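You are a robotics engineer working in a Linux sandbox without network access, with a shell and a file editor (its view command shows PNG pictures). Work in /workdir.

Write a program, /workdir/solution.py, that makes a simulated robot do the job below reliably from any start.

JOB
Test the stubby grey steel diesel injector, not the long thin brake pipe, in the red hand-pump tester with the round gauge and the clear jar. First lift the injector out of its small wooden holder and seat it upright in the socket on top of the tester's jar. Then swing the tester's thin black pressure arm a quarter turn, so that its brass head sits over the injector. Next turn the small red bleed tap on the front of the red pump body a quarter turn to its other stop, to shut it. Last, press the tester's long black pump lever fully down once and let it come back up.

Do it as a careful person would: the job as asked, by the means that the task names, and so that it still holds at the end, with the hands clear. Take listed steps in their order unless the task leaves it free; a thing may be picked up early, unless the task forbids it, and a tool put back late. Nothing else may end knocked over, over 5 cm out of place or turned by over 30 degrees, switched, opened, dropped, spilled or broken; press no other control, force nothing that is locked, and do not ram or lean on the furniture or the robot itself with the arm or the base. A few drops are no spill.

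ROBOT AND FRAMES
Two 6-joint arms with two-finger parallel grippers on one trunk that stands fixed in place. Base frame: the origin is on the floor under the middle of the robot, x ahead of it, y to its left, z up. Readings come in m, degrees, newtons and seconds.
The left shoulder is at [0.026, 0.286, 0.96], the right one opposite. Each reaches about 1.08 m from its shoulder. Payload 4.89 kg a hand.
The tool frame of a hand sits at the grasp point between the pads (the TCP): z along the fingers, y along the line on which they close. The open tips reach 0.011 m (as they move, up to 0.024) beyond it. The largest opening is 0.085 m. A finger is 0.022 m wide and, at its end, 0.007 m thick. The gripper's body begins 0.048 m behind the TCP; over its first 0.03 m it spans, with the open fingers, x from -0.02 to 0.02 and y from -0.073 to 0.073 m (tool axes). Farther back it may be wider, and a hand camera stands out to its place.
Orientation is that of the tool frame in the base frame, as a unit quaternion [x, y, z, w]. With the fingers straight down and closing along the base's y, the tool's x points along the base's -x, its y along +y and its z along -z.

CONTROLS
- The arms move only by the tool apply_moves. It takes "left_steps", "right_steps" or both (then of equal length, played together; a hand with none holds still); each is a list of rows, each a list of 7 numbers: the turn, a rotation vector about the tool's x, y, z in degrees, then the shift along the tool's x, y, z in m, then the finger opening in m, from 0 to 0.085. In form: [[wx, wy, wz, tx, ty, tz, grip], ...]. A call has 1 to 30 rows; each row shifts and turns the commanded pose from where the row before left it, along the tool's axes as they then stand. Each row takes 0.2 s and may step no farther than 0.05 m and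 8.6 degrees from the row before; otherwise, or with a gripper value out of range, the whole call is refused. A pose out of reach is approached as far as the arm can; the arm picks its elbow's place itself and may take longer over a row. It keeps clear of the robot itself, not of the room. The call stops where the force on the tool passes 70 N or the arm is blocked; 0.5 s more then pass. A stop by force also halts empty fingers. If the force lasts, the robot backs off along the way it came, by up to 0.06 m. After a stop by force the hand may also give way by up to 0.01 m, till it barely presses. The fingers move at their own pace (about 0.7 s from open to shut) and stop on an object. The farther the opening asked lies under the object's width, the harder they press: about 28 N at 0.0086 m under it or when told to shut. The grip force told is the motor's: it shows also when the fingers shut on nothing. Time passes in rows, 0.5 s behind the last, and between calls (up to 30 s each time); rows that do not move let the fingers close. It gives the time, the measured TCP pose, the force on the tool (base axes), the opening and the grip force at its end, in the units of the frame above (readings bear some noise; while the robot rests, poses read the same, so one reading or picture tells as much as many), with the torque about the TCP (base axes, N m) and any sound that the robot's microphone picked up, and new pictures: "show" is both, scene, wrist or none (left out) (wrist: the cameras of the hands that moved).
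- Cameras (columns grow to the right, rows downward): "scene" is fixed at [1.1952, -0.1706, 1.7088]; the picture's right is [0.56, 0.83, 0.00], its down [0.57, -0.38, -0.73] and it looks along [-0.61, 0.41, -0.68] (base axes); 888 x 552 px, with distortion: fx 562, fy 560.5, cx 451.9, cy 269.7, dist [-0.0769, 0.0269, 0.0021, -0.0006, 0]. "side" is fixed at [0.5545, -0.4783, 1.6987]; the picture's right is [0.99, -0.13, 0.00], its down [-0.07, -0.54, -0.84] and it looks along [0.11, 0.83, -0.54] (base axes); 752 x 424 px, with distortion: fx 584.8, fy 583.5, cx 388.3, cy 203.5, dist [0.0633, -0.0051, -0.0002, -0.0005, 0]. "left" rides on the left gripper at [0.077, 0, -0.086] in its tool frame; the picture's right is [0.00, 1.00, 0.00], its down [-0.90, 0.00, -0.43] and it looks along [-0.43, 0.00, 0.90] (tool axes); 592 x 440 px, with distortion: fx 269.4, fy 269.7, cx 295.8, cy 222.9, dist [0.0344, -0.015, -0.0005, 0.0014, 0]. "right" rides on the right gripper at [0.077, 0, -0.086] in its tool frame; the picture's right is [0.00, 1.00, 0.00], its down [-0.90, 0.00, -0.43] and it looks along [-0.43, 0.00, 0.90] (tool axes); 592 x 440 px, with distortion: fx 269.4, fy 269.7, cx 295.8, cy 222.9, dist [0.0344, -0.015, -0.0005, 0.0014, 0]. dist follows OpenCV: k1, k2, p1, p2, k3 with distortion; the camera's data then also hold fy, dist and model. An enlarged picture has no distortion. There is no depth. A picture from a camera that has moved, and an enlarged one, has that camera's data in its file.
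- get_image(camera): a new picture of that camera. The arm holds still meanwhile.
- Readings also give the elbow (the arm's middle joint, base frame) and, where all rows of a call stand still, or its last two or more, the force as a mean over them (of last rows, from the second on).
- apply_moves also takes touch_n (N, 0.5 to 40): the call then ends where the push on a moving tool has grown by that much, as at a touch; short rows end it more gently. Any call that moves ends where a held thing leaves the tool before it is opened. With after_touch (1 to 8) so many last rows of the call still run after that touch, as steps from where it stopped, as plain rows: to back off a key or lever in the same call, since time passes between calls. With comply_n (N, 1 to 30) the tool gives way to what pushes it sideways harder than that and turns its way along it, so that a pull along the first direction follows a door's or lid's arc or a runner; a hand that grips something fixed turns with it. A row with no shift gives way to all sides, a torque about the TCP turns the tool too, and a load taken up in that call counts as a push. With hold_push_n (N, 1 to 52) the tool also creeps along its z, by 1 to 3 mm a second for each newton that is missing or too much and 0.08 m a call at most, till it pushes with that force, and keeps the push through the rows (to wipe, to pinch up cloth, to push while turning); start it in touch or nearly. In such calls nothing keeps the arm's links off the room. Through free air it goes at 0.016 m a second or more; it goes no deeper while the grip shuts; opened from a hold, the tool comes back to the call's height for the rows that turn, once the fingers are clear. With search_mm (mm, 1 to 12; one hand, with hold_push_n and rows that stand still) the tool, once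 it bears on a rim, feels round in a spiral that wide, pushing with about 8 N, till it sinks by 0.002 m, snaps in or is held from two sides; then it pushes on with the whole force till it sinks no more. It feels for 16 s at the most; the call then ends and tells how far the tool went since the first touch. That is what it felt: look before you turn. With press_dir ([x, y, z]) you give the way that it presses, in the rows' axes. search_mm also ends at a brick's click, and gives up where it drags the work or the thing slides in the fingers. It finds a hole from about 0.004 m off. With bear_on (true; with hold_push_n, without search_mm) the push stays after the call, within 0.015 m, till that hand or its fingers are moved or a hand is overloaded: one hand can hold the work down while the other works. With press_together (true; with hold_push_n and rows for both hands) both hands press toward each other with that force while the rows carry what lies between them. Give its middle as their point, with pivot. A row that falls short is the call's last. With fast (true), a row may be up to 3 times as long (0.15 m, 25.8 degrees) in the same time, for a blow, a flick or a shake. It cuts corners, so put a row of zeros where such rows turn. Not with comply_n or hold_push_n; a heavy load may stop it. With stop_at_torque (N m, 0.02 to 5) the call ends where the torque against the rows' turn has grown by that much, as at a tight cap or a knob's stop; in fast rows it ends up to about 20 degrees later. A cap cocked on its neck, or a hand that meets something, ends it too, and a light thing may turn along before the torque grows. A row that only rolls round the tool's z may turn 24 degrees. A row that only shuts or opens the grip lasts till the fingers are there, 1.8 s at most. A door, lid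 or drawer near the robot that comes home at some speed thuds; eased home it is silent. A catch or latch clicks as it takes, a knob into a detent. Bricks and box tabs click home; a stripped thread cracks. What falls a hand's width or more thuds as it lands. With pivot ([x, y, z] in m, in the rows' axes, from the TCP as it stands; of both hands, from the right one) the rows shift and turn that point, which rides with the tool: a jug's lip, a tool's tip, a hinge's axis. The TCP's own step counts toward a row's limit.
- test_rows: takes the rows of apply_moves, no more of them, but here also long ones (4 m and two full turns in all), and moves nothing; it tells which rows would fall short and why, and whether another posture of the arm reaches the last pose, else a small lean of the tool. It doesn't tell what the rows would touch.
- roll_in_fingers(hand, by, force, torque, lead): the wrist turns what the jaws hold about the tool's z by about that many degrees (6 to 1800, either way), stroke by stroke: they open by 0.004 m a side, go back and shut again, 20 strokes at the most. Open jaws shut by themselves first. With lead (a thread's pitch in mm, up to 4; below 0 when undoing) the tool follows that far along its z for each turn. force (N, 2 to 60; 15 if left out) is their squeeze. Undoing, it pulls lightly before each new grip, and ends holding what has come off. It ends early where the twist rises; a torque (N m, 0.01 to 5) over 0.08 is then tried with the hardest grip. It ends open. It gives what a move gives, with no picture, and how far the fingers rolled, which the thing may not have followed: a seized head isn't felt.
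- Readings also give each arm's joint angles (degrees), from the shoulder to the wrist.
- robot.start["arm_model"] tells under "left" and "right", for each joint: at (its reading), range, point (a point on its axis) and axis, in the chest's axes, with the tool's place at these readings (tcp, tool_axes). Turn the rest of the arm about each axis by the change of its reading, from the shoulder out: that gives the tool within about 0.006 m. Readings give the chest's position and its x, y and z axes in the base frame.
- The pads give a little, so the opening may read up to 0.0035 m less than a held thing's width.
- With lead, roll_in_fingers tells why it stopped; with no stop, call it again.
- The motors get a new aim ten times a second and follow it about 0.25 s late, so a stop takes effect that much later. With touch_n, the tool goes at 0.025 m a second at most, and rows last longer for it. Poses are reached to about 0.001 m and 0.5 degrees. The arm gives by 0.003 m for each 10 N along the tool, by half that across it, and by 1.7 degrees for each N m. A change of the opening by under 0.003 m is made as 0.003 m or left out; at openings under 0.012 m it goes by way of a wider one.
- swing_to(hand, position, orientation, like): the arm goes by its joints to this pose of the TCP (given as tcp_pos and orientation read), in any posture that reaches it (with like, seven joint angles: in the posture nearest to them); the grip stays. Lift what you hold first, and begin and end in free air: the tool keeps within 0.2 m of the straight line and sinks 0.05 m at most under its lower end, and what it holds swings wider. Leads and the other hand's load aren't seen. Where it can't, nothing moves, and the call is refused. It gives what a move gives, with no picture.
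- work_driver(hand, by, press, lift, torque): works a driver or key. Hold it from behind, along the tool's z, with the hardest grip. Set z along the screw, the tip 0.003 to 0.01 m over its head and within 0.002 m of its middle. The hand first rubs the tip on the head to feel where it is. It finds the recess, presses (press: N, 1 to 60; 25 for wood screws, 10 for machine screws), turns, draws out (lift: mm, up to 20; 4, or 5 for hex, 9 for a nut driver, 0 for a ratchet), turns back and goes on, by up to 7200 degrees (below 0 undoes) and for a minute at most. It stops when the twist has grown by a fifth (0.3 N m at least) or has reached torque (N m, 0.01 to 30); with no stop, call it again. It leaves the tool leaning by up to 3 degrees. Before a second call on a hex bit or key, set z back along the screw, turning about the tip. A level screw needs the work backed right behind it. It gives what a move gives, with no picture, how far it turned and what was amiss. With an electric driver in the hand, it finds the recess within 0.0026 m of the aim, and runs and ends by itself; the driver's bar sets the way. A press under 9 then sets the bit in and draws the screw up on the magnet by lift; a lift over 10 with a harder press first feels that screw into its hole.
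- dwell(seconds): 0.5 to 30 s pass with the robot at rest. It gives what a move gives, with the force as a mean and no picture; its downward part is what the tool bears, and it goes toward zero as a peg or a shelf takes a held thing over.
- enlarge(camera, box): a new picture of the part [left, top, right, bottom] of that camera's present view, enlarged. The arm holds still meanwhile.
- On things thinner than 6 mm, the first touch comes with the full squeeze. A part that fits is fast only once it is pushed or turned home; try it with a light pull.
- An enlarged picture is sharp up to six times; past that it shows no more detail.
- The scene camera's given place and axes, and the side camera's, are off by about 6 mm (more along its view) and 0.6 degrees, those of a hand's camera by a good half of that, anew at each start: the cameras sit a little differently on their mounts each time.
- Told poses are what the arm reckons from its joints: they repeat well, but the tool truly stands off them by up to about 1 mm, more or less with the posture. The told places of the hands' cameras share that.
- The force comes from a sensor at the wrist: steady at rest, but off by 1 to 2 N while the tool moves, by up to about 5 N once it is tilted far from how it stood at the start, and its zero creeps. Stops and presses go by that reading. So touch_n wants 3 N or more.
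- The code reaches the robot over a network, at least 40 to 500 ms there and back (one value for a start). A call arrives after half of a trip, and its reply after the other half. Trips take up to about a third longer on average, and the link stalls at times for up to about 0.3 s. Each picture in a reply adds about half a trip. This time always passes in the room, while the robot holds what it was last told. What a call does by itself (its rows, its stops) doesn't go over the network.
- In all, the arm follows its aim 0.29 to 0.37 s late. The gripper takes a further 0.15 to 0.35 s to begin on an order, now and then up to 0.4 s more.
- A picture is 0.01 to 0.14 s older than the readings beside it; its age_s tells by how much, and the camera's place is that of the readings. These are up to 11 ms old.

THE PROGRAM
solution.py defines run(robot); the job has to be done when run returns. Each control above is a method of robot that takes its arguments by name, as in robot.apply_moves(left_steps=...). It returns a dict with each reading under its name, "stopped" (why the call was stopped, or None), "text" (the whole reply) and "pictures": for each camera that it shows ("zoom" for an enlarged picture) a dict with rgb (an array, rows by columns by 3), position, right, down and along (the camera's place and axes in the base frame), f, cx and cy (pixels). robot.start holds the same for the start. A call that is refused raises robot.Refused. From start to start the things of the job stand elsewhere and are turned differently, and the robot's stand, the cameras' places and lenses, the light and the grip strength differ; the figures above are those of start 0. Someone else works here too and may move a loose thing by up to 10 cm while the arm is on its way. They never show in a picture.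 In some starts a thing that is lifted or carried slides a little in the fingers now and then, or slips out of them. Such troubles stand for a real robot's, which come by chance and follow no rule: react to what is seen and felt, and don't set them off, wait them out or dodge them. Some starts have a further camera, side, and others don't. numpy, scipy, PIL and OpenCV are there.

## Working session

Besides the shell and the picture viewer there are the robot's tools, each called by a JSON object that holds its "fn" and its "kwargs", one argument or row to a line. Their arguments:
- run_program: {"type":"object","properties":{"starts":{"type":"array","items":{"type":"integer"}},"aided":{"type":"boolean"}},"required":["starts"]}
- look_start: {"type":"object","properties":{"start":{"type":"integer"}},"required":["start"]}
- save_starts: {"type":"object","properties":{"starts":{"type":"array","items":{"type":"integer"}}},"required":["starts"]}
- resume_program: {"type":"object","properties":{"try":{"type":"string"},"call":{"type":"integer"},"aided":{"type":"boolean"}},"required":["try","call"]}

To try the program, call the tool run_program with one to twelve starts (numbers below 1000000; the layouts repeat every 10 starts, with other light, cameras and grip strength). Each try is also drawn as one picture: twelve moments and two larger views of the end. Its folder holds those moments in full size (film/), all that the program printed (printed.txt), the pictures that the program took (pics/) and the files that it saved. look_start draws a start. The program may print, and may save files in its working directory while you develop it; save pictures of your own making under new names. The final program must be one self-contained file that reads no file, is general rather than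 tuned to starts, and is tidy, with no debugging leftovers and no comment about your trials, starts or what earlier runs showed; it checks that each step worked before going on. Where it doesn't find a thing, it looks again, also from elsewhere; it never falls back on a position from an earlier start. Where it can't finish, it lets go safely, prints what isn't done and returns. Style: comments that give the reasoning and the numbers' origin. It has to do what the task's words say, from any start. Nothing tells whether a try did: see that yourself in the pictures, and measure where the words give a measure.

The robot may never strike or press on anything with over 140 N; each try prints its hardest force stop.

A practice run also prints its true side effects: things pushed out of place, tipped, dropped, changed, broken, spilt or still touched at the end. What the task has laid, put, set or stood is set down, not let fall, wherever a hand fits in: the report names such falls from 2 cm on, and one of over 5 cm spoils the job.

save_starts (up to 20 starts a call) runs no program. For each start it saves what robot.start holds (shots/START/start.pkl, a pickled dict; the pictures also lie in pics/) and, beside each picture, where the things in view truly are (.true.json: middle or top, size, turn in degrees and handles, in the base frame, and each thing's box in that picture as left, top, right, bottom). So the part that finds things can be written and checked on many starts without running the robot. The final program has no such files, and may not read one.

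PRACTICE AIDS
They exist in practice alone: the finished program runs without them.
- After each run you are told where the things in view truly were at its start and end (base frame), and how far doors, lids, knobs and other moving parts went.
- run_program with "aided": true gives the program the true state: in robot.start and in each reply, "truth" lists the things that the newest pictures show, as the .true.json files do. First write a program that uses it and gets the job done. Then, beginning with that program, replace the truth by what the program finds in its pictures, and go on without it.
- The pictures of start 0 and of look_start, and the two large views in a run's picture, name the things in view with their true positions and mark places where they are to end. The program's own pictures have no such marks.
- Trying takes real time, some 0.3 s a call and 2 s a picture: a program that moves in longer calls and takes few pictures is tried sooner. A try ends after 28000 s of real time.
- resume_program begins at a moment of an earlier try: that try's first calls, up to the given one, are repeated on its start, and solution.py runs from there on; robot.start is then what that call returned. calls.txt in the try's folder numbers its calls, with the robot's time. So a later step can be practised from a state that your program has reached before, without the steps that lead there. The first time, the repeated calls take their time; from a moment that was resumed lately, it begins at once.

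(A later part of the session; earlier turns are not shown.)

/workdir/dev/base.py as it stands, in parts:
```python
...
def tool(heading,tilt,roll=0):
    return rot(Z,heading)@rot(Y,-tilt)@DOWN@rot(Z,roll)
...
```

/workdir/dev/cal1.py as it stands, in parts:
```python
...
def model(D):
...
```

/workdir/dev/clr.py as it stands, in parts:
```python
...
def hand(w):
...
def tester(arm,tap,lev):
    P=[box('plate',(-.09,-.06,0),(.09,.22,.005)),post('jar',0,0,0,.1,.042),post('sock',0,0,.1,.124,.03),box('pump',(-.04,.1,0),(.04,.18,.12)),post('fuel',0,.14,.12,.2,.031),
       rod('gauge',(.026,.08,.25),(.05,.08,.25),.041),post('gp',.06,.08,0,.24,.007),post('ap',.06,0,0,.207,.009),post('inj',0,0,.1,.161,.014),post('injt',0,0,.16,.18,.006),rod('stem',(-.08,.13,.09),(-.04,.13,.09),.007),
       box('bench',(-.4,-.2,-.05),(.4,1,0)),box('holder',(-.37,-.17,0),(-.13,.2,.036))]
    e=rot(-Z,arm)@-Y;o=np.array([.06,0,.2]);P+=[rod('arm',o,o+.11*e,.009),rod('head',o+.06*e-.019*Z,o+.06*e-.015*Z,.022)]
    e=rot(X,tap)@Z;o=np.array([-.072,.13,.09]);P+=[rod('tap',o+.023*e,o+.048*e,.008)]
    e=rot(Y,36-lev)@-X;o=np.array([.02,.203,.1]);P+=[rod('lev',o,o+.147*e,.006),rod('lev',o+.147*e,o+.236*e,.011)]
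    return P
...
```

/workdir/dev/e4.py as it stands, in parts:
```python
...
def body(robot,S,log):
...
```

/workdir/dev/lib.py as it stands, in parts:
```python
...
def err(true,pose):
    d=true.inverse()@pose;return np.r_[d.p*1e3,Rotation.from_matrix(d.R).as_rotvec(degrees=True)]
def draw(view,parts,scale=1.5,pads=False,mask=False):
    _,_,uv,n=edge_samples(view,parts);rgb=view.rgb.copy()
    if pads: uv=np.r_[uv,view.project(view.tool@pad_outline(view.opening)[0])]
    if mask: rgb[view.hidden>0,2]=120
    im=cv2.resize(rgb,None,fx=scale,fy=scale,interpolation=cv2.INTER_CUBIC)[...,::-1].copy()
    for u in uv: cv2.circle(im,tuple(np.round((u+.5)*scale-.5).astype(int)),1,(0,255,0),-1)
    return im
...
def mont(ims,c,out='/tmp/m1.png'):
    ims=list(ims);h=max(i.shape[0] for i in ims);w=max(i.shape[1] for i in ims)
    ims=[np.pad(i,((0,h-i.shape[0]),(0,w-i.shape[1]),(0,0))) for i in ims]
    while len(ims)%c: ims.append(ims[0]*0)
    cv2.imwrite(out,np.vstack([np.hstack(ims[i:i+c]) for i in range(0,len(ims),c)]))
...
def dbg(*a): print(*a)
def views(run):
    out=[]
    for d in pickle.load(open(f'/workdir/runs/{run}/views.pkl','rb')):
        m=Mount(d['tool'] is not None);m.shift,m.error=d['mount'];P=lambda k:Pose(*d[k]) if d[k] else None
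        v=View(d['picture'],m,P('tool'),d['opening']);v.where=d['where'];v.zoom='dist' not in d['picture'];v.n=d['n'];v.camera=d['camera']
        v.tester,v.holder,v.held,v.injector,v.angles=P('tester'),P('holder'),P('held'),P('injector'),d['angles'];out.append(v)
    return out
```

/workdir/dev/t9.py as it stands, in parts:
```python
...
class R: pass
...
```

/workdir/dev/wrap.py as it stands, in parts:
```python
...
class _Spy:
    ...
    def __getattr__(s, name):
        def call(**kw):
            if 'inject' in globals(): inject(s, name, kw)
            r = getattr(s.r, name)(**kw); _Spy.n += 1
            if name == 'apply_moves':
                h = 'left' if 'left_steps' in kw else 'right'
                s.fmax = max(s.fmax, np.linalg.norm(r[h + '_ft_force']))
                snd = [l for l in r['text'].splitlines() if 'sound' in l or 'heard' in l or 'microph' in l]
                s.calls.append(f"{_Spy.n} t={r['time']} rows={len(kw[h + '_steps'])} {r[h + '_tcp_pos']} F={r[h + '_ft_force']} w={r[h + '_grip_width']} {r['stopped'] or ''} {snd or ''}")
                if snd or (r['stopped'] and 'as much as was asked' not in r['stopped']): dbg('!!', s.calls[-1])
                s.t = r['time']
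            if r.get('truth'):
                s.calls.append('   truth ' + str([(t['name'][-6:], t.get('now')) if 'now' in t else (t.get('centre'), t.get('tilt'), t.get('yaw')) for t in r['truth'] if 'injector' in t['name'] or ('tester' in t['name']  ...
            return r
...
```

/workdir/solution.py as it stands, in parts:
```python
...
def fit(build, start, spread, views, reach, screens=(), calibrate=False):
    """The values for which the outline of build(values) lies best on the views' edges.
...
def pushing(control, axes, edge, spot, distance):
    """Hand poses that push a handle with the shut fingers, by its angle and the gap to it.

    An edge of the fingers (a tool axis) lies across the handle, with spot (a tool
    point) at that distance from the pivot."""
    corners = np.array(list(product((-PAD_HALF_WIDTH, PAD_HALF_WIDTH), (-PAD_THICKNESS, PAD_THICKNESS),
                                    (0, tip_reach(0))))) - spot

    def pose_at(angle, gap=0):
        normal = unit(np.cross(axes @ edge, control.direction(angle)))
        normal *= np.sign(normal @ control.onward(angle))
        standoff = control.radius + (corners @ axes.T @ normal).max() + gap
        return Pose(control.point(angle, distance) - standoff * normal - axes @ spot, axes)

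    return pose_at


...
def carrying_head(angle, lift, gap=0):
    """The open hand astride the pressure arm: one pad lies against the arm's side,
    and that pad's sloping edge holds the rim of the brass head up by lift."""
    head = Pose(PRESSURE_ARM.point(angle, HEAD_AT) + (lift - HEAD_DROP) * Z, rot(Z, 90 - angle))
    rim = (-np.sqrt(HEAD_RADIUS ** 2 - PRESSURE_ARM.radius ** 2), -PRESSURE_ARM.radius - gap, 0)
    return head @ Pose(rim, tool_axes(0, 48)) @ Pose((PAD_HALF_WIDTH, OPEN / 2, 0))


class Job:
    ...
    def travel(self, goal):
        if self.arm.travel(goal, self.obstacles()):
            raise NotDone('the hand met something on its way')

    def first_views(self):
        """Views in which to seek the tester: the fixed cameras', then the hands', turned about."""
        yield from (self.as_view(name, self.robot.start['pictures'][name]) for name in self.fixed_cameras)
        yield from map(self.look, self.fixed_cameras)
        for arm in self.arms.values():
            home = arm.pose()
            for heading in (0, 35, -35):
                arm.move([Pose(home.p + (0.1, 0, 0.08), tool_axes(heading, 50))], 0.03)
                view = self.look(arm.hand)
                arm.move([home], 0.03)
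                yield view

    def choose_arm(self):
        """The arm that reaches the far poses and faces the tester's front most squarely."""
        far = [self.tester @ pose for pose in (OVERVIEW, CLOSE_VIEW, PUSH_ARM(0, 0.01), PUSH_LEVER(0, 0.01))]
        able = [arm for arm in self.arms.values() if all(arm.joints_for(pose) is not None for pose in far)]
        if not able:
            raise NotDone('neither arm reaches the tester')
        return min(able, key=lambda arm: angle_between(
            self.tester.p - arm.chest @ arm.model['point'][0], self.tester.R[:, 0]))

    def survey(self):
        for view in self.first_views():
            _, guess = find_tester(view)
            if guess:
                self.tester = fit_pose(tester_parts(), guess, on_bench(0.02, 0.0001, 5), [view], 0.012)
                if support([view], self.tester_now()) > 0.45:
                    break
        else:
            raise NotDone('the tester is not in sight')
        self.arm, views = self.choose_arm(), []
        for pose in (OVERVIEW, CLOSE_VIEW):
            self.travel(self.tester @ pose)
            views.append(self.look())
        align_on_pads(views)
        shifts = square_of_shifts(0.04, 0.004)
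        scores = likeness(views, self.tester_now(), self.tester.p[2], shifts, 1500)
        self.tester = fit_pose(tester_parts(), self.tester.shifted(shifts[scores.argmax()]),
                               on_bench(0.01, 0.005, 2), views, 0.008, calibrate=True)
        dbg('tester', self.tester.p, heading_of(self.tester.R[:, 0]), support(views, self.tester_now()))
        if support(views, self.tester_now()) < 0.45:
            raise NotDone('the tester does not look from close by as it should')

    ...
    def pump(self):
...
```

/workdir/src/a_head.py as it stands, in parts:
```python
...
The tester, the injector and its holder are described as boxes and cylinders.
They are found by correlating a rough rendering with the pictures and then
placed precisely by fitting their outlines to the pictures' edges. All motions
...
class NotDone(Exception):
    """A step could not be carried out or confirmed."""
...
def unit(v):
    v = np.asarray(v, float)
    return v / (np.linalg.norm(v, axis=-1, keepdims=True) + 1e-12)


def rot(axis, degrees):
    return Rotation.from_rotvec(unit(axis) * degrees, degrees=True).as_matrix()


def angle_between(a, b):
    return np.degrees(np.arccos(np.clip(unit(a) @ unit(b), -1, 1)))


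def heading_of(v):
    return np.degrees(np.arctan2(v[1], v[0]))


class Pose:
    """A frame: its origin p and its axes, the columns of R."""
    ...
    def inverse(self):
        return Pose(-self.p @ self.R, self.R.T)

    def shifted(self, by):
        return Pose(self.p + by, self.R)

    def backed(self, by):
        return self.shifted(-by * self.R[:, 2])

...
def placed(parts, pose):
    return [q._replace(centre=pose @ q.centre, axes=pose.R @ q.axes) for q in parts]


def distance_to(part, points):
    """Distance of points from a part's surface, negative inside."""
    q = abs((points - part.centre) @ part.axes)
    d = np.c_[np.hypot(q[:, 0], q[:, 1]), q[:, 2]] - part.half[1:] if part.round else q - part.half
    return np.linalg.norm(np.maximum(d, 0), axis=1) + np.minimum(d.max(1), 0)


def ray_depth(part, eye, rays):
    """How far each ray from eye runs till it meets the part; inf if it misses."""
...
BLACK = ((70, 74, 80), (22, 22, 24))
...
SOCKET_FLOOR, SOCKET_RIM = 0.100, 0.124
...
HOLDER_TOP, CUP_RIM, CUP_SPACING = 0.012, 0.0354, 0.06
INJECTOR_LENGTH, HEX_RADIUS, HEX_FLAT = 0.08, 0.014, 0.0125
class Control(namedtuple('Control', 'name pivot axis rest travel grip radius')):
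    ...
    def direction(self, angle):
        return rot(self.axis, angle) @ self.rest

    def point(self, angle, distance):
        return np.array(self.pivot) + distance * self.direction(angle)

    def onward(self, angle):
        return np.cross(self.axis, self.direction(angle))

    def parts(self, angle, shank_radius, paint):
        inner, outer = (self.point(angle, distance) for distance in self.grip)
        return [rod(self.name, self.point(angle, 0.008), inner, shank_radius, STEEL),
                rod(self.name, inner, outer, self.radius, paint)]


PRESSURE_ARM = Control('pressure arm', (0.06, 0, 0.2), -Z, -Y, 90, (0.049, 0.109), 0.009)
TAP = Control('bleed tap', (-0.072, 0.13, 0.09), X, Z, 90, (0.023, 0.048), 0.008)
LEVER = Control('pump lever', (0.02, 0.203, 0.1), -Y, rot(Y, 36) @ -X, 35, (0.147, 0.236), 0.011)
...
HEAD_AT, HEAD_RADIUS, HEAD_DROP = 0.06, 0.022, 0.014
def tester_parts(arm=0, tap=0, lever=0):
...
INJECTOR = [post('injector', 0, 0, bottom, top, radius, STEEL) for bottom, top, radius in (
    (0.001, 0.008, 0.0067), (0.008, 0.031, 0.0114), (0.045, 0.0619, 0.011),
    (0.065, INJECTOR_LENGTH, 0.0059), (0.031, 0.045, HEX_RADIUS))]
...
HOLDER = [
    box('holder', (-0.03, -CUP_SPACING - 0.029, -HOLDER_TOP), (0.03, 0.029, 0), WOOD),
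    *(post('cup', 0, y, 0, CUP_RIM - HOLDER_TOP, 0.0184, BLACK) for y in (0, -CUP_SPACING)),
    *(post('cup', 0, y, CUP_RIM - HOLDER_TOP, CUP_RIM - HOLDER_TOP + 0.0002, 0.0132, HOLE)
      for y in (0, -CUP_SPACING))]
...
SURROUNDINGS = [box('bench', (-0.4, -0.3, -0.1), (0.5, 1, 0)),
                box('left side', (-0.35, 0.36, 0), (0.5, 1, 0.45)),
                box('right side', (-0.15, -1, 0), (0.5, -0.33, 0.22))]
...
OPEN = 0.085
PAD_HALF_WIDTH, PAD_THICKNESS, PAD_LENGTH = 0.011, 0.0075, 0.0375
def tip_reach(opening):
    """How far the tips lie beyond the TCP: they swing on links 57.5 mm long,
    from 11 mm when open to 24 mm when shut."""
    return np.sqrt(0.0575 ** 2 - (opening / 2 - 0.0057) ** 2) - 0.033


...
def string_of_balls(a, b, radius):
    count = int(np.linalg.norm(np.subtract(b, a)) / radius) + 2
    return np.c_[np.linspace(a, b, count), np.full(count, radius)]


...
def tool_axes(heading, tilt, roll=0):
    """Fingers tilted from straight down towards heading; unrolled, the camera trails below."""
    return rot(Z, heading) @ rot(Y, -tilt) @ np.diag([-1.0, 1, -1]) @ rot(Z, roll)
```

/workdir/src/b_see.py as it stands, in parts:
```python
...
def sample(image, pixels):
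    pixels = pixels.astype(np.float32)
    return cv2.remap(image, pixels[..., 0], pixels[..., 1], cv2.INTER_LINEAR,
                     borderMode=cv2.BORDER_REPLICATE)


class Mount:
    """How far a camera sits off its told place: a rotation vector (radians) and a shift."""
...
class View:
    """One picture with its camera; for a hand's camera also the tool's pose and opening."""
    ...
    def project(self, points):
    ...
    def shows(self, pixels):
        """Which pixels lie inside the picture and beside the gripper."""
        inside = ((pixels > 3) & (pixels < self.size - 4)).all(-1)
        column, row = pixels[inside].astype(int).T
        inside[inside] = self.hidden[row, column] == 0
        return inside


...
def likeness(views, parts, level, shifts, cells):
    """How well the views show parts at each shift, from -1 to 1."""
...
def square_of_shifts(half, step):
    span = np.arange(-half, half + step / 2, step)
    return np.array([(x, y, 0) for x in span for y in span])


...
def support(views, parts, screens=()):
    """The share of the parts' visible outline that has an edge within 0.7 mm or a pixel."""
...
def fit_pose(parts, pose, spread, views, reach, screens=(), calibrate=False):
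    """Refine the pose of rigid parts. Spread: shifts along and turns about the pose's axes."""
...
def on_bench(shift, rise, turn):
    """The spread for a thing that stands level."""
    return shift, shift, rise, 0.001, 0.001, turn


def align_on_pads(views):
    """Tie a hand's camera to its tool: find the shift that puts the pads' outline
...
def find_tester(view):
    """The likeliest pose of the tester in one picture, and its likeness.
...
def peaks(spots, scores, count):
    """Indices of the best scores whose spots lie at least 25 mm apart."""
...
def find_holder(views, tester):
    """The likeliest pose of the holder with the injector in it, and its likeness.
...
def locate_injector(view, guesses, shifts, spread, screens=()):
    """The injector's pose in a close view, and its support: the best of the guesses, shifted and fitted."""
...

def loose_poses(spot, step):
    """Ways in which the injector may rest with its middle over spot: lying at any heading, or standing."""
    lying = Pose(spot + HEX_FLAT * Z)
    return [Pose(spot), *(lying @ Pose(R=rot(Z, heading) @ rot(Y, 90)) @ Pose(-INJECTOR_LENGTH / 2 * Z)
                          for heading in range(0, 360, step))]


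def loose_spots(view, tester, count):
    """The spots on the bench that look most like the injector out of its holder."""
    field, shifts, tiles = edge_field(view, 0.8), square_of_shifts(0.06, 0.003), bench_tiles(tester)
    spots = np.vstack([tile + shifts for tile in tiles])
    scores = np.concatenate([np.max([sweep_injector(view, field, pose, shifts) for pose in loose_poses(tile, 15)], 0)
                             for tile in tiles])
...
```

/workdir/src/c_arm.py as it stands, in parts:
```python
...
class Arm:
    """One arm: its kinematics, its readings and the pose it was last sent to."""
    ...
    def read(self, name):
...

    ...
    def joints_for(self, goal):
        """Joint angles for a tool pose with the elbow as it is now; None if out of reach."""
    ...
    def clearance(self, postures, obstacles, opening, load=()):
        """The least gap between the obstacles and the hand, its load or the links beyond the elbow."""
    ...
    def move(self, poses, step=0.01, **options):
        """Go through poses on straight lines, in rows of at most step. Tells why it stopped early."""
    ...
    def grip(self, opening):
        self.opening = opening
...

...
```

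View /tmp/m1.png

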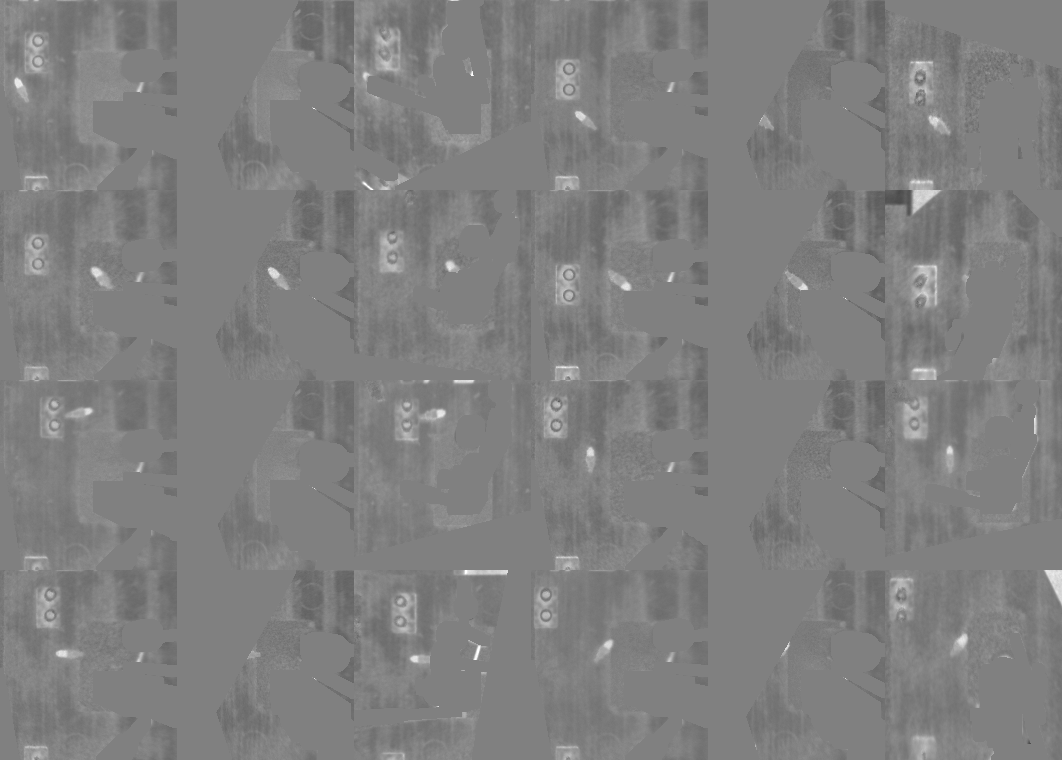

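```bash
cd /workdir && python - <<'E'
s=open('src/b_see.py').read()
i=s.index('def loose_poses(')
s=s[:i]+'''def loose_spots(view, tester):
    """The three spots on the bench that look most like the injector's lower body.

    That steel is pinker than the yellowish wood and the grey plate, and paler than the red parts.
    """
    spots = tester @ np.dstack(np.meshgrid(np.arange(-0.33, 0.2, 0.003), np.arange(-0.21, 0.33, 0.003), HEX_FLAT))
    eye, pixels = view.pose().p, view.project(spots)
    seen, rays = view.shows(pixels), unit(spots - eye).reshape(-1, 3)
    for part in placed(tester_parts(), tester):
        if part.name not in ('plate', 'bolt', 'jar'):
            seen &= np.isinf(ray_depth(part, eye, rays)).reshape(seen.shape)
    pink = sample(view.tone, pixels) @ (0, 1, -0.6)
    pink -= np.median(pink[seen])
    pink *= cv2.erode((seen & (pink < 0.8)).astype(np.uint8), np.ones((7, 7)))
    scores = cv2.GaussianBlur(pink, (0, 0), 3) - np.maximum(cv2.GaussianBlur(pink, (0, 0), 12), 0)
    spots = spots.reshape(-1, 3)
    return spots[peaks(spots, scores.ravel(), 3)]


def loose_poses(spot):
    """The injector standing, or lying at any heading, with its lower body at spot."""
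    turns = [np.eye(3), *(rot(Z, heading) @ rot(Y, 90) for heading in range(0, 360, 10))]
    return [Pose(spot, turn) @ Pose(-INJECTOR[1].centre) for turn in turns]
'''
open('src/b_see.py','w').write(s)
E
cat > dev/u1.py <<'E'
exec(open('/workdir/dev/lib.py').read())
ims=[]
for r in ('009_start20','009_start23','009_start28','009_start29'):
    for v in views(r):
        if v.zoom and 'measure_held' in v.where:
            pose=v.tool@v.held;t0=time.time()
            mid=INJECTOR[-1].centre
            guesses=[pose@Pose(mid,rot(Y,a))@Pose(-mid) for a in range(-30,31,5)]
            shifts=(square_of_shifts(.02,.001)[:,[0,2,1]]-.01*Z)@pose.R.T
            s,p=locate_injector(v,guesses,shifts,[.003,.002,.003,3,5,1e-3])
            print(r,round(s,2),err(pose,p),round(time.time()-t0,1))
            ims.append(draw(v,placed(INJECTOR,p),0.8))
mont(ims,4)
E
python dev/u1.py
cat > dev/u3.py <<'E'
exec(open('/workdir/dev/lib.py').read())
import re
for r in (29,30,31,32,33,34,36,37):
    V=views(f'010_start{r}')
    t=eval(re.search(r'TRUE (\{.*\})',open(f'/workdir/runs/010_start{r}/log.txt').read()).group(1));c=np.array(t['centre'])
    H=[v for v in V if v.camera in('left','right')]
    sp=loose_spots(H[-2],H[-2].tester)
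    v=H[-1];t0=time.time()
    s,p=locate_injector(v,loose_poses(sp[0]),square_of_shifts(.024,.002),[.005,.005,.005,10,10,1e-3])
    print(r,'   zoom',round(s,2),(p@(0,0,.04)-c)*1e3,round(heading_of(p.R[:,2])),round(angle_between(p.R[:,2],Z)),t['yaw'],t['tilt'],round(time.time()-t0,1))
    # reversed
    g=[q for q in loose_poses(p@(0,0,.06)) if q.R[:,2]@p.R[:,2]<-.9]
    print('     reversed',locate_injector(v,g,square_of_shifts(.024,.002),[.005,.005,.005,10,10,1e-3])[0])
    v=[v for v in H if v.zoom and 'find_injector' in v.where][0];h=H[-1].holder
    for sp in (h@(0,0,.0),h@(0,-.06,0),h@(.02,-.03,0)):
        s,p=locate_injector(v,loose_poses(sp),square_of_shifts(.024,.002),[.005,.005,.005,10,10,1e-3]);print('     holder',round(s,2),round(angle_between(p.R[:,2],Z)),end='')
    print()
E
python dev/u3.py
```

```text
009_start20 0.9 [ 0.47  0.54  0.81 -0.19 -0.88  0.01] 1.3
009_start20 0.86 [ 0.39  0.85  0.63 -0.13 -0.77 -0.01] 1.2
009_start23 0.92 [ 0.27  0.21  0.12  0.03 -0.63 -0.  ] 1.3
009_start23 0.9 [ 1.78  0.45 -1.63  0.08 -2.59  0.  ] 1.1
009_start28 0.91 [ 0.49  0.3   0.27  0.09 -0.49  0.  ] 1.3
009_start28 0.91 [ 2.22  0.29 -3.19  0.12 -3.02  0.01] 1.3
009_start29 0.9 [ 2.06 -0.51 -2.38 -0.   -4.04 -0.  ] 0.9
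009_start29 0.9 [ 4.82 -0.53 -7.96 -0.09 -8.73 -0.  ] 0.8
29    zoom 0.91 [ 2.6  -1.07 -5.29] 18 91 108.0 90 1.3
     reversed 0.35476777
     holder 0.87 2     holder 0.35 4     holder 0.48 1
30    zoom 0.9 [-0.02  1.52 -4.28] 40 91 -50.0 90 1.0
     reversed 0.4377392
     holder 0.89 0     holder 0.37 2     holder 0.48 2
31    zoom 0.74 [ 2.8  -1.4  -4.05] 3 90 -86.0 90 1.1
     reversed 0.3292564
     holder 0.85 1     holder 0.52 5     holder 0.38 87
32    zoom 0.86 [ 2.94  0.35 -3.35] -138 90 132.0 90 1.3
     reversed 0.505235
     holder 0.92 1     holder 0.38 92     holder 0.39 4
33    zoom 0.92 [ 3.04 -3.3  -6.81] 169 91 -101.0 90 1.1
     reversed 0.39777008
     holder 0.8 2     holder 0.36 96     holder 0.8 2
34    zoom 0.65 [ 2.25 -1.29 -4.67] 42 89 -46.0 90 1.1
     reversed 0.42008176
     holder 0.85 1     holder 0.39 88     holder 0.42 90
36    zoom 0.9 [ 1.98 -1.26 -5.04] -43 88 -133.0 88 1.1
     reversed 0.43298197
     holder 0.78 2     holder 0.36 97     holder 0.84 1
37    zoom 0.79 [ 3.33  1.82 -4.86] 125 94 26.0 95 1.1
     reversed 0.2884826
     holder 0.82 2     holder 0.42 92     holder 0.82 2
```

View /tmp/m1.png

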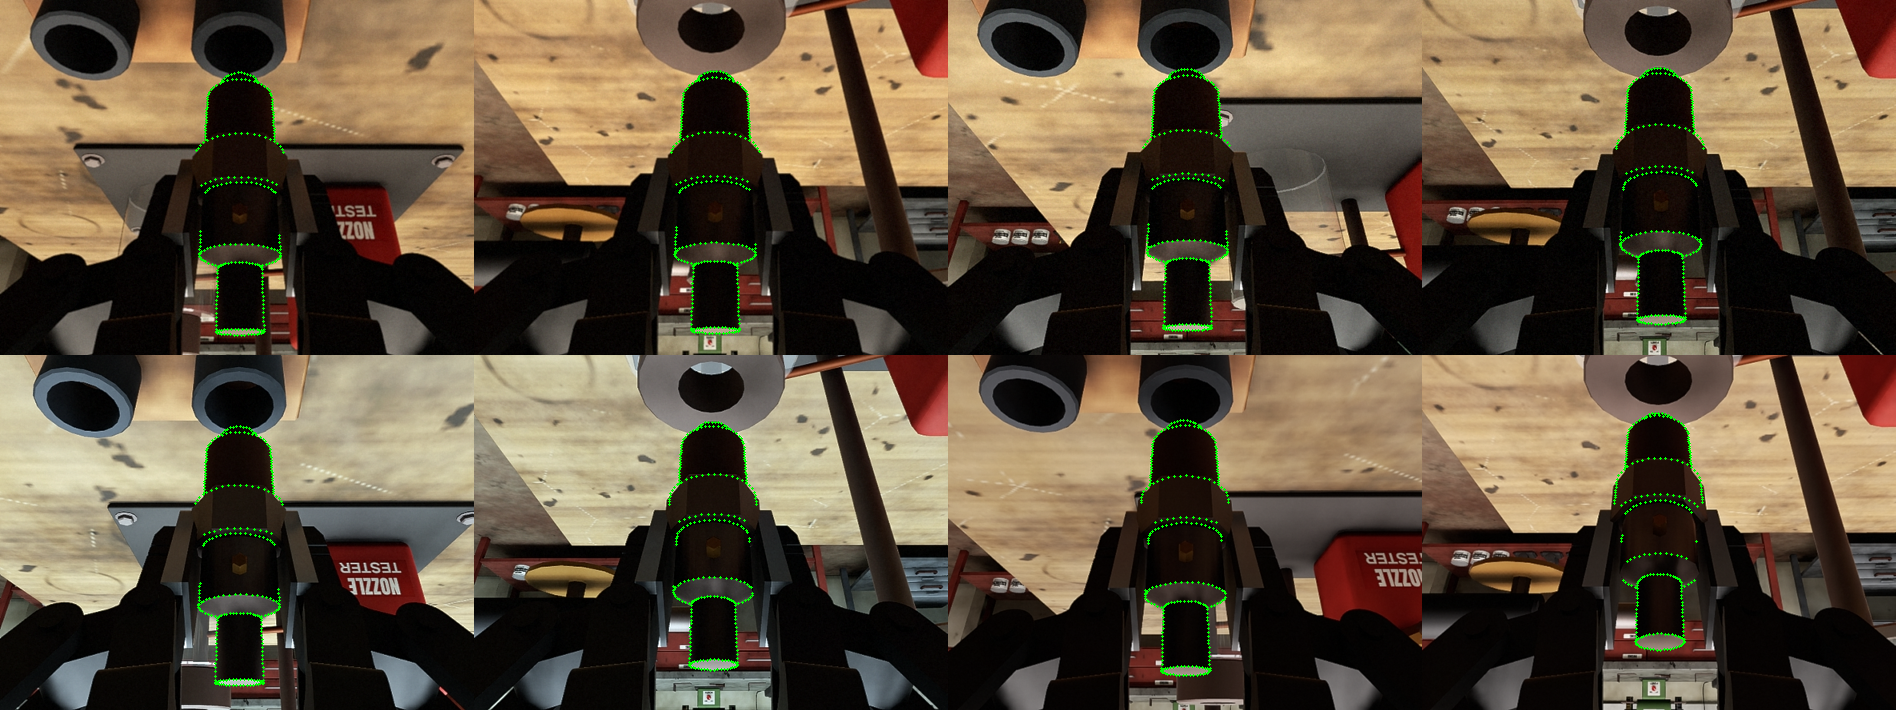

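```bash
cd /workdir && cp src/d_job.py dev/d_job_old.py && cat > src/d_job.py <<'E'


# ------------------------------------------------------------------- the job

# Hand poses in the tester's frame from which its camera sees the tester with the bench
# before it. The first two differ enough in direction to show how the camera is turned on
# its mount; the others see past the sides of the jar and the pump.
OVERVIEW = Pose((-0.22, 0.03, 0.37), tool_axes(-10, 10))
CLOSE_VIEW = Pose((-0.1, 0, 0.27), tool_axes(30, 35))
LOOKOUTS = (OVERVIEW, CLOSE_VIEW, Pose((-0.12, -0.14, 0.3), tool_axes(0, 25)),
            Pose((-0.2, 0.22, 0.38), tool_axes(0, 20)))

# The support from which an outline counts as seen. The injector's gets 0.65 to 0.95
# where it is and at most 0.5 elsewhere; the larger things have more edges that do not show.
INJECTOR_SEEN, THING_SEEN = 0.57, 0.45

HEAD_LIFT = 0.006  # the head hangs 2 mm lower than the seated injector's top
FORCE_LIMIT = 58  # N: above the 40 N that a handle may take, below the robot's own stop at 70 N


def grasp_on_injector(height, spin, slant, roll, bite):
    """A grasp in the injector's frame, the fingers slanting from its axis. The pads
    reach past that axis by bite, and end at height above its foot."""
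    sin, cos = np.sin(np.radians(slant)), np.cos(np.radians(slant))
    tip = tip_reach(2 * HEX_RADIUS)
    place = (bite - tip * sin - PAD_HALF_WIDTH * abs(cos), 0, height + tip * cos + PAD_HALF_WIDTH * sin)
    return Pose(R=rot(Z, spin)) @ Pose(place, tool_axes(0, slant, roll))


# Grasps in order of preference. Those on the hexagon end clear of the rims of cup and socket,
# which are 24 mm deep. A lying injector is taken less deep, to keep the tips off the bench;
# if it is hemmed in, then by one end, to bring it out into the open first.
STANDING_GRASPS = [grasp_on_injector(0.028, spin, slant, 0, 0.021)
                   for spin, slant in product((0, -60, 60), (30, 45, 15))]
LYING_GRASPS = [grasp_on_injector(height, spin, slant, roll, 0.007 - 0.0004 * abs(spin))
                for height, slants in ((0.025, (75, 90, 60, 45)), (0.025, (105, 120, 135)),
                                       (0, range(45, 136, 15)), (0.062, range(45, 136, 15)))
                for spin, slant, roll in product((0, -12, 12), slants, (0, 180))]
SOCKET_VIEW = Pose((SOCKET_FLOOR + 0.02) * Z) @ STANDING_GRASPS[0].backed(0.06)


def pushing(control, axes, edge, spot, distance):
    """Hand poses that push a handle with the shut fingers, by its angle and the gap to it.

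    An edge of the fingers (a tool axis) lies across the handle, with spot (a tool
    point) at that distance from the pivot."""
    corners = np.array(list(product((-PAD_HALF_WIDTH, PAD_HALF_WIDTH), (-PAD_THICKNESS, PAD_THICKNESS),
                                    (0, tip_reach(0))))) - spot

    def pose_at(angle, gap=0):
        normal = unit(np.cross(axes @ edge, control.direction(angle)))
        normal *= np.sign(normal @ control.onward(angle))
        standoff = control.radius + (corners @ axes.T @ normal).max() + gap
        return Pose(control.point(angle, distance) - standoff * normal - axes @ spot, axes)

    return pose_at


# The tilts bring the far pressure arm within reach and keep the knuckles off the lever at the tap.
PUSH_ARM = pushing(PRESSURE_ARM, tool_axes(-10, 46), Z, (0.011, 0.007, 0), 0.095)
PUSH_TAP = pushing(TAP, tool_axes(35, 55), Z, (0.011, 0, 0.012), 0.036)
PUSH_LEVER = pushing(LEVER, tool_axes(0, 20, 90), X, (0, 0, 0.024), 0.21)


def carrying_head(angle, lift, gap=0):
    """The open hand astride the pressure arm: one pad lies against the arm's side,
    and that pad's sloping edge holds the rim of the brass head up by lift."""
    head = Pose(PRESSURE_ARM.point(angle, HEAD_AT) + (lift - HEAD_DROP) * Z, rot(Z, 90 - angle))
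    rim = (-np.sqrt(HEAD_RADIUS ** 2 - PRESSURE_ARM.radius ** 2), -PRESSURE_ARM.radius - gap, 0)
    return head @ Pose(rim, tool_axes(0, 48)) @ Pose((PAD_HALF_WIDTH, OPEN / 2, 0))


class Job:
    """The steps of the test, and what is known of the things so far.

    The injector's pose is kept as injector (base frame) while it rests and as held
    (tool frame) while it is in the hand; both are None when it has to be looked for.
    """

    def __init__(self, robot):
        self.robot = robot
        self.arms = {hand: Arm(robot, hand) for hand in ('left', 'right')}
        self.mounts = {name: Mount(name in self.arms) for name in {*robot.start['pictures'], *self.arms}}
        self.arm = self.tester = self.holder = self.injector = self.held = None
        self.angles = {PRESSURE_ARM.name: 0, TAP.name: 0, LEVER.name: 0}

    # Getting about

    def tester_now(self):
        return placed(tester_parts(*self.angles.values()), self.tester)

    def obstacles(self, *spared):
        things = [(SURROUNDINGS, self.tester), (HOLDER, self.holder), (INJECTOR, self.injector)]
        parts = self.tester_now() + [q for parts, pose in things if pose for q in placed(parts, pose)]
        return [q for q in parts if q.name not in spared]

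    def room_for(self, poses, opening):
        """The least gap that the arm has at these poses to all but the injector and its seats."""
        postures = []
        for pose in poses:
            postures.append(self.arm.joints_for(pose))
            if postures[-1] is None:
                return -np.inf
        return self.arm.clearance(postures, self.obstacles('injector', 'socket'), opening)

    def holds(self):
        """Whether the injector is still in the hand: its thinnest part is 12 mm wide."""
        if self.arm.read('grip_width') < 0.007:
            self.held = None
        return self.held is not None

    def travel(self, goal):
        """Go to goal through free air; more slowly with the injector, which may slip out on the way."""
        load = [string_of_balls(*self.held @ [0.012 * Z, 0.07 * Z], HEX_RADIUS)] if self.holds() else []
        if self.arm.travel(goal, self.obstacles(), load, 0.02 if load else 0.035) and (self.holds() or not load):
            raise NotDone('the hand met something on its way')

    # Looking

    def as_view(self, camera, picture):
        arm = self.arms.get(camera)
        if arm:
            return View(picture, self.mounts[camera], arm.pose(), arm.read('grip_width'))
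        return View(picture, self.mounts[camera])

    def look(self, camera=None):
        camera = camera or self.arm.hand
        if camera in self.arms:  # a picture is older than its readings, so the hand must be at rest
            self.arms[camera].reply = self.robot.dwell(seconds=0.5)
        return self.as_view(camera, self.robot.get_image(camera=camera)['pictures'][camera])

    def enlarged(self, view, point, radius):
        """The ball round point, enlarged from the view that the working hand has now."""
        half = radius * view.focal[0] / max((view.pose().inverse() @ point)[2], radius)
        middle = np.clip(view.project(point), 0, view.size)
        corners = np.clip([middle - half, middle + half], 0, view.size)
        reply = self.robot.enlarge(camera=self.arm.hand, box=corners.astype(int).ravel().tolist())
        return self.as_view(self.arm.hand, reply['pictures']['zoom'])

    def first_views(self):
        """Views in which to seek the tester: the fixed cameras', then the hands', turned about."""
        fixed = sorted(set(self.mounts) - set(self.arms))
        yield from (self.as_view(name, self.robot.start['pictures'][name]) for name in fixed)
        yield from map(self.look, fixed)
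        for heading, arm in product((0, 35, -35), self.arms.values()):
            home = arm.pose()
            arm.move([Pose(home.p + (0.1, 0, 0.08), tool_axes(heading, 50))], 0.03)
            view = self.look(arm.hand)
            arm.move([home], 0.03)
            yield view

    def choose_arm(self):
        """The arm that reaches the far poses and faces the tester's front most squarely."""
        far = [self.tester @ pose for pose in (OVERVIEW, CLOSE_VIEW, PUSH_ARM(0, 0.01), PUSH_LEVER(0, 0.01))]
        able = [arm for arm in self.arms.values() if all(arm.joints_for(pose) is not None for pose in far)]
        if not able:
            raise NotDone('neither arm reaches the tester')
        return min(able, key=lambda arm: angle_between(
            self.tester.p - arm.chest @ arm.model['point'][0], self.tester.R[:, 0]))

    def survey(self):
        """Find the tester from afar, then measure it, and the hand's camera with it, from close by."""
        for view in self.first_views():
            guess = find_tester(view)
            if guess:
                self.tester = fit_pose(tester_parts(), guess, on_bench(0.02, 0.0001, 5), [view], 0.012)
                if support([view], self.tester_now()) > THING_SEEN:
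                    break
        else:
            raise NotDone('the tester is not in sight')
        self.arm = self.choose_arm()
        for _ in range(2):
            views = []
            for pose in (OVERVIEW, CLOSE_VIEW):
                self.travel(self.tester @ pose)
                views.append(self.look())
            align_on_pads(views)
            shifts = square_of_shifts(0.04, 0.004)
            scores = likeness(views, self.tester_now(), self.tester.p[2], shifts, 1500)
            self.tester = fit_pose(tester_parts(), self.tester.shifted(shifts[scores.argmax()]),
                                   on_bench(0.01, 0.005, 2), views, 0.008, calibrate=True)
            dbg('tester', self.tester.p, heading_of(self.tester.R[:, 0]), support(views, self.tester_now()))
            if support(views, self.tester_now()) > THING_SEEN:
                return
        raise NotDone('the tester does not look from close by as it should')

    def seek_in_holder(self, view):
        """The injector's pose if it stands in either cup of its holder."""
        guess = find_holder(view, self.tester)
        view, found = self.enlarged(view, guess @ (0, -CUP_SPACING / 2, 0.02), 0.08), []
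        for pose in (guess, guess @ Pose((0, -CUP_SPACING, 0), rot(Z, 180))):
            pose = fit_pose(HOLDER + INJECTOR, pose, on_bench(0.01, 0.0003, 10), [view], 0.006)
            found.append((support([view], placed(INJECTOR, pose), placed(HOLDER, pose)), pose))
        score, pose = max(found, key=lambda entry: entry[0])
        dbg('holder', [(s, p.p) for s, p in found], support([view], placed(HOLDER, pose), placed(INJECTOR, pose)))
        if support([view], placed(HOLDER, pose), placed(INJECTOR, pose)) < THING_SEEN:
            return None
        self.holder = pose
        return pose if score > INJECTOR_SEEN else None

    def seek_loose(self, view, spot):
        """The injector's pose if it stands or lies about near spot."""
        view = self.enlarged(view, spot, 0.075)
        score, pose = locate_injector(view, loose_poses(spot), square_of_shifts(0.024, 0.002))
        dbg('loose', score, self.tester.inverse() @ (pose @ (0, 0, .04)), pose.R[:, 2] @ self.tester.R, pose @ (0, 0, .04))
        if score < INJECTOR_SEEN:
            return None
        # One picture tells the distance least well: come nearer till it rests on what is under it.
        hexagon, solids = pose @ INJECTOR[-1].centre, self.obstacles('injector', 'cup', 'socket')
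        nearer = np.arange(0, 0.012, 0.0005)[:, None] * unit(view.pose().p - hexagon)
        gaps = np.min([distance_to(q, hexagon + nearer) for q in solids], axis=0)
        return pose.shifted(nearer[np.argmax(gaps > HEX_FLAT)])

    def find_injector(self):
        """Look for the injector in its holder and on the bench, from one place after another."""
        for lookout in LOOKOUTS * 2:
            if self.room_for([self.tester @ lookout], self.arm.opening) > 0.01:
                self.travel(self.tester @ lookout)
                view = self.look()
                loose = (self.seek_loose(view, spot) for spot in loose_spots(view, self.tester))
                self.injector = self.seek_in_holder(view) or next(filter(None, loose), None)
                if self.injector:
                    return
        raise NotDone('the injector is not in sight')

    def still_there(self):
        """Measure the resting injector anew from where the hand is; someone may have moved it."""
        view = self.look()
        if self.injector is self.holder:
            pose = fit_pose(HOLDER + INJECTOR, self.holder, on_bench(0.005, 0.0003, 5), [view], 0.004)
            dbg('close', pose.p, support([view], placed(HOLDER + INJECTOR, pose)), support([view], placed(INJECTOR, pose), placed(HOLDER, pose)))
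            if support([view], placed(INJECTOR, pose), placed(HOLDER, pose)) < THING_SEEN:
                return False
            self.holder = pose
        else:
            pose = self.seek_loose(view, self.injector @ INJECTOR[1].centre)
            if not pose or angle_between(pose.R[:, 2], self.injector.R[:, 2]) > 15:
                return False
        self.injector = pose
        return True

    def measure_held(self):
        """See how the injector sits between the pads now: it may have slid and pitched."""
        view = self.look()
        if self.holds():
            hexagon = INJECTOR[-1].centre
            middle = Pose(view.tool @ (self.held @ hexagon), view.tool.R @ self.held.R)
            guesses = [middle @ Pose(R=rot(Y, pitch)) @ Pose(-hexagon) for pitch in range(-30, 31, 5)]
            shifts = square_of_shifts(0.024, 0.0012)[:, [0, 2, 1]] @ middle.R.T
            score, pose = locate_injector(self.enlarged(view, middle.p, 0.06), guesses, shifts)
            d = (view.tool @ self.held).inverse() @ pose
            dbg('held', score, d.p * 1e3, Rotation.from_matrix(d.R).as_rotvec(degrees=True), pose @ (0, 0, .04), self.arm.read('grip_width'))
            if score > INJECTOR_SEEN:
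                self.held = view.tool.inverse() @ pose

    def is_seated(self):
        """Whether the injector is seen upright on the socket's floor."""
        seat = self.tester @ Pose(SOCKET_FLOOR * Z)
        for lookout in (None, CLOSE_VIEW):
            if lookout:
                self.travel(self.tester @ lookout)
            view = self.enlarged(self.look(), seat @ (0.05 * Z), 0.05)
            score, pose = fit_injector(view, seat, (0.001, 0.001, 0.001, 5, 5, 0.001), self.tester_now())
            d = seat.inverse() @ pose
            dbg('seated', score, d.p * 1e3, Rotation.from_matrix(d.R).as_rotvec(degrees=True))
            if score > INJECTOR_SEEN and angle_between(pose.R[:, 2], Z) < 5 and pose.p[2] < seat.p[2] + 0.004:
                self.injector = seat
                return True
        return False

    def read_angle(self, control, lookout):
        """The control's angle as the hand's camera sees it from lookout."""
        self.travel(self.tester @ lookout)
        middle = control.point(control.travel / 2, control.grip[1] / 2)
        view = self.enlarged(self.look(), self.tester @ middle, 0.9 * control.grip[1])
        others = [q for q in self.tester_now() if q.name not in (control.name, 'head')]

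        def sleeve(values):
            return placed(control.parts(values[0], 0.005, BLACK)[1:], self.tester)

        angles = [fit(sleeve, [start], [5], [view], 0.005, others)[0] for start in np.linspace(0, control.travel, 13)]
        dbg('angle', control.name, np.round(angles), np.round([support([view], sleeve([a]), others) for a in angles], 2))
        angle = max(angles, key=lambda angle: support([view], sleeve([angle]), others))
        self.angles[control.name] = np.clip(angle, 0, control.travel)
        return self.angles[control.name]

    # The injector

    def grasp_frame(self):
        """The resting injector's frame, with x the way in which the fingers are to cross it."""
        z = self.injector.R[:, 2]
        y = unit(np.cross(z, self.tester.R[:, 0] if z[2] > 0.8 else -Z))
        return Pose(self.injector.p, np.column_stack([np.cross(y, z), y, z]))

    def pick_up(self):
        """Grasp the injector and lift it. Tells whether it is in the hand."""
        arm, standing = self.arm, self.injector.R[2, 2] > 0.8
        grasps, opening = (STANDING_GRASPS, 0.06) if standing else (LYING_GRASPS, 0.04)

        def off(grasp, by):
            pose = self.grasp_frame() @ grasp
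            return pose.shifted(by * Z) if standing else pose.backed(by)

        grasp = next((g for g in grasps if self.room_for([off(g, 0), off(g, 0.03), off(g, 0.065)], opening) > 0.002), None)
        dbg('grasp', grasp and grasps.index(grasp), standing)
        if not grasp:
            raise NotDone('the hand cannot get at the injector')
        arm.grip(opening)
        self.travel(off(grasp, 0.065))
        if not self.still_there():
            return False
        if arm.move([off(grasp, 0.055), off(grasp, 0)], touch_n=5):
            arm.move([off(grasp, 0.065)])
            return False
        arm.grip(0)
        self.held, lifted = arm.pose().inverse() @ self.grasp_frame() @ Pose(R=grasp_spin(grasp)), off(grasp, 0.04)
        self.injector = None
        arm.move([lifted])
        self.measure_held()
        return self.holds()
E
python - <<'E'
print(open('/workdir/dev/t9.py').read())
E
```

```text
from lib import *
class R: pass
for i in range(10):
    s,T,foot=shot(i);r=R();r.start=s;j=Job(r);j.tester=T;t=time.time();a=j.arms['right' if i==6 else 'left']
    P=dict(O=OVERVIEW,C=CLOSE_VIEW,g=Pose(T.inverse()@foot)@grasp_on_injector(0,30,0,.021),seat=Pose(.15*Z)@grasp_on_injector(0,30,0,.021),a0=PUSH_ARM(0,.01),a0b=PUSH_ARM(0,.01).backed(.05),h=carrying_head(50,0),tap=PUSH_TAP(0,.008),tap90=PUSH_TAP(90),l0=PUSH_LEVER(0,.008).backed(.05),l=PUSH_LEVER(35))
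    print(i,a.hand,{k:(None if (q:=a.joints_for(T@p)) is None else int(q[3])) for k,p in P.items()},f'{time.time()-t:.2f}')
print(grasp_on_injector(0,30,0,.021).p)
```

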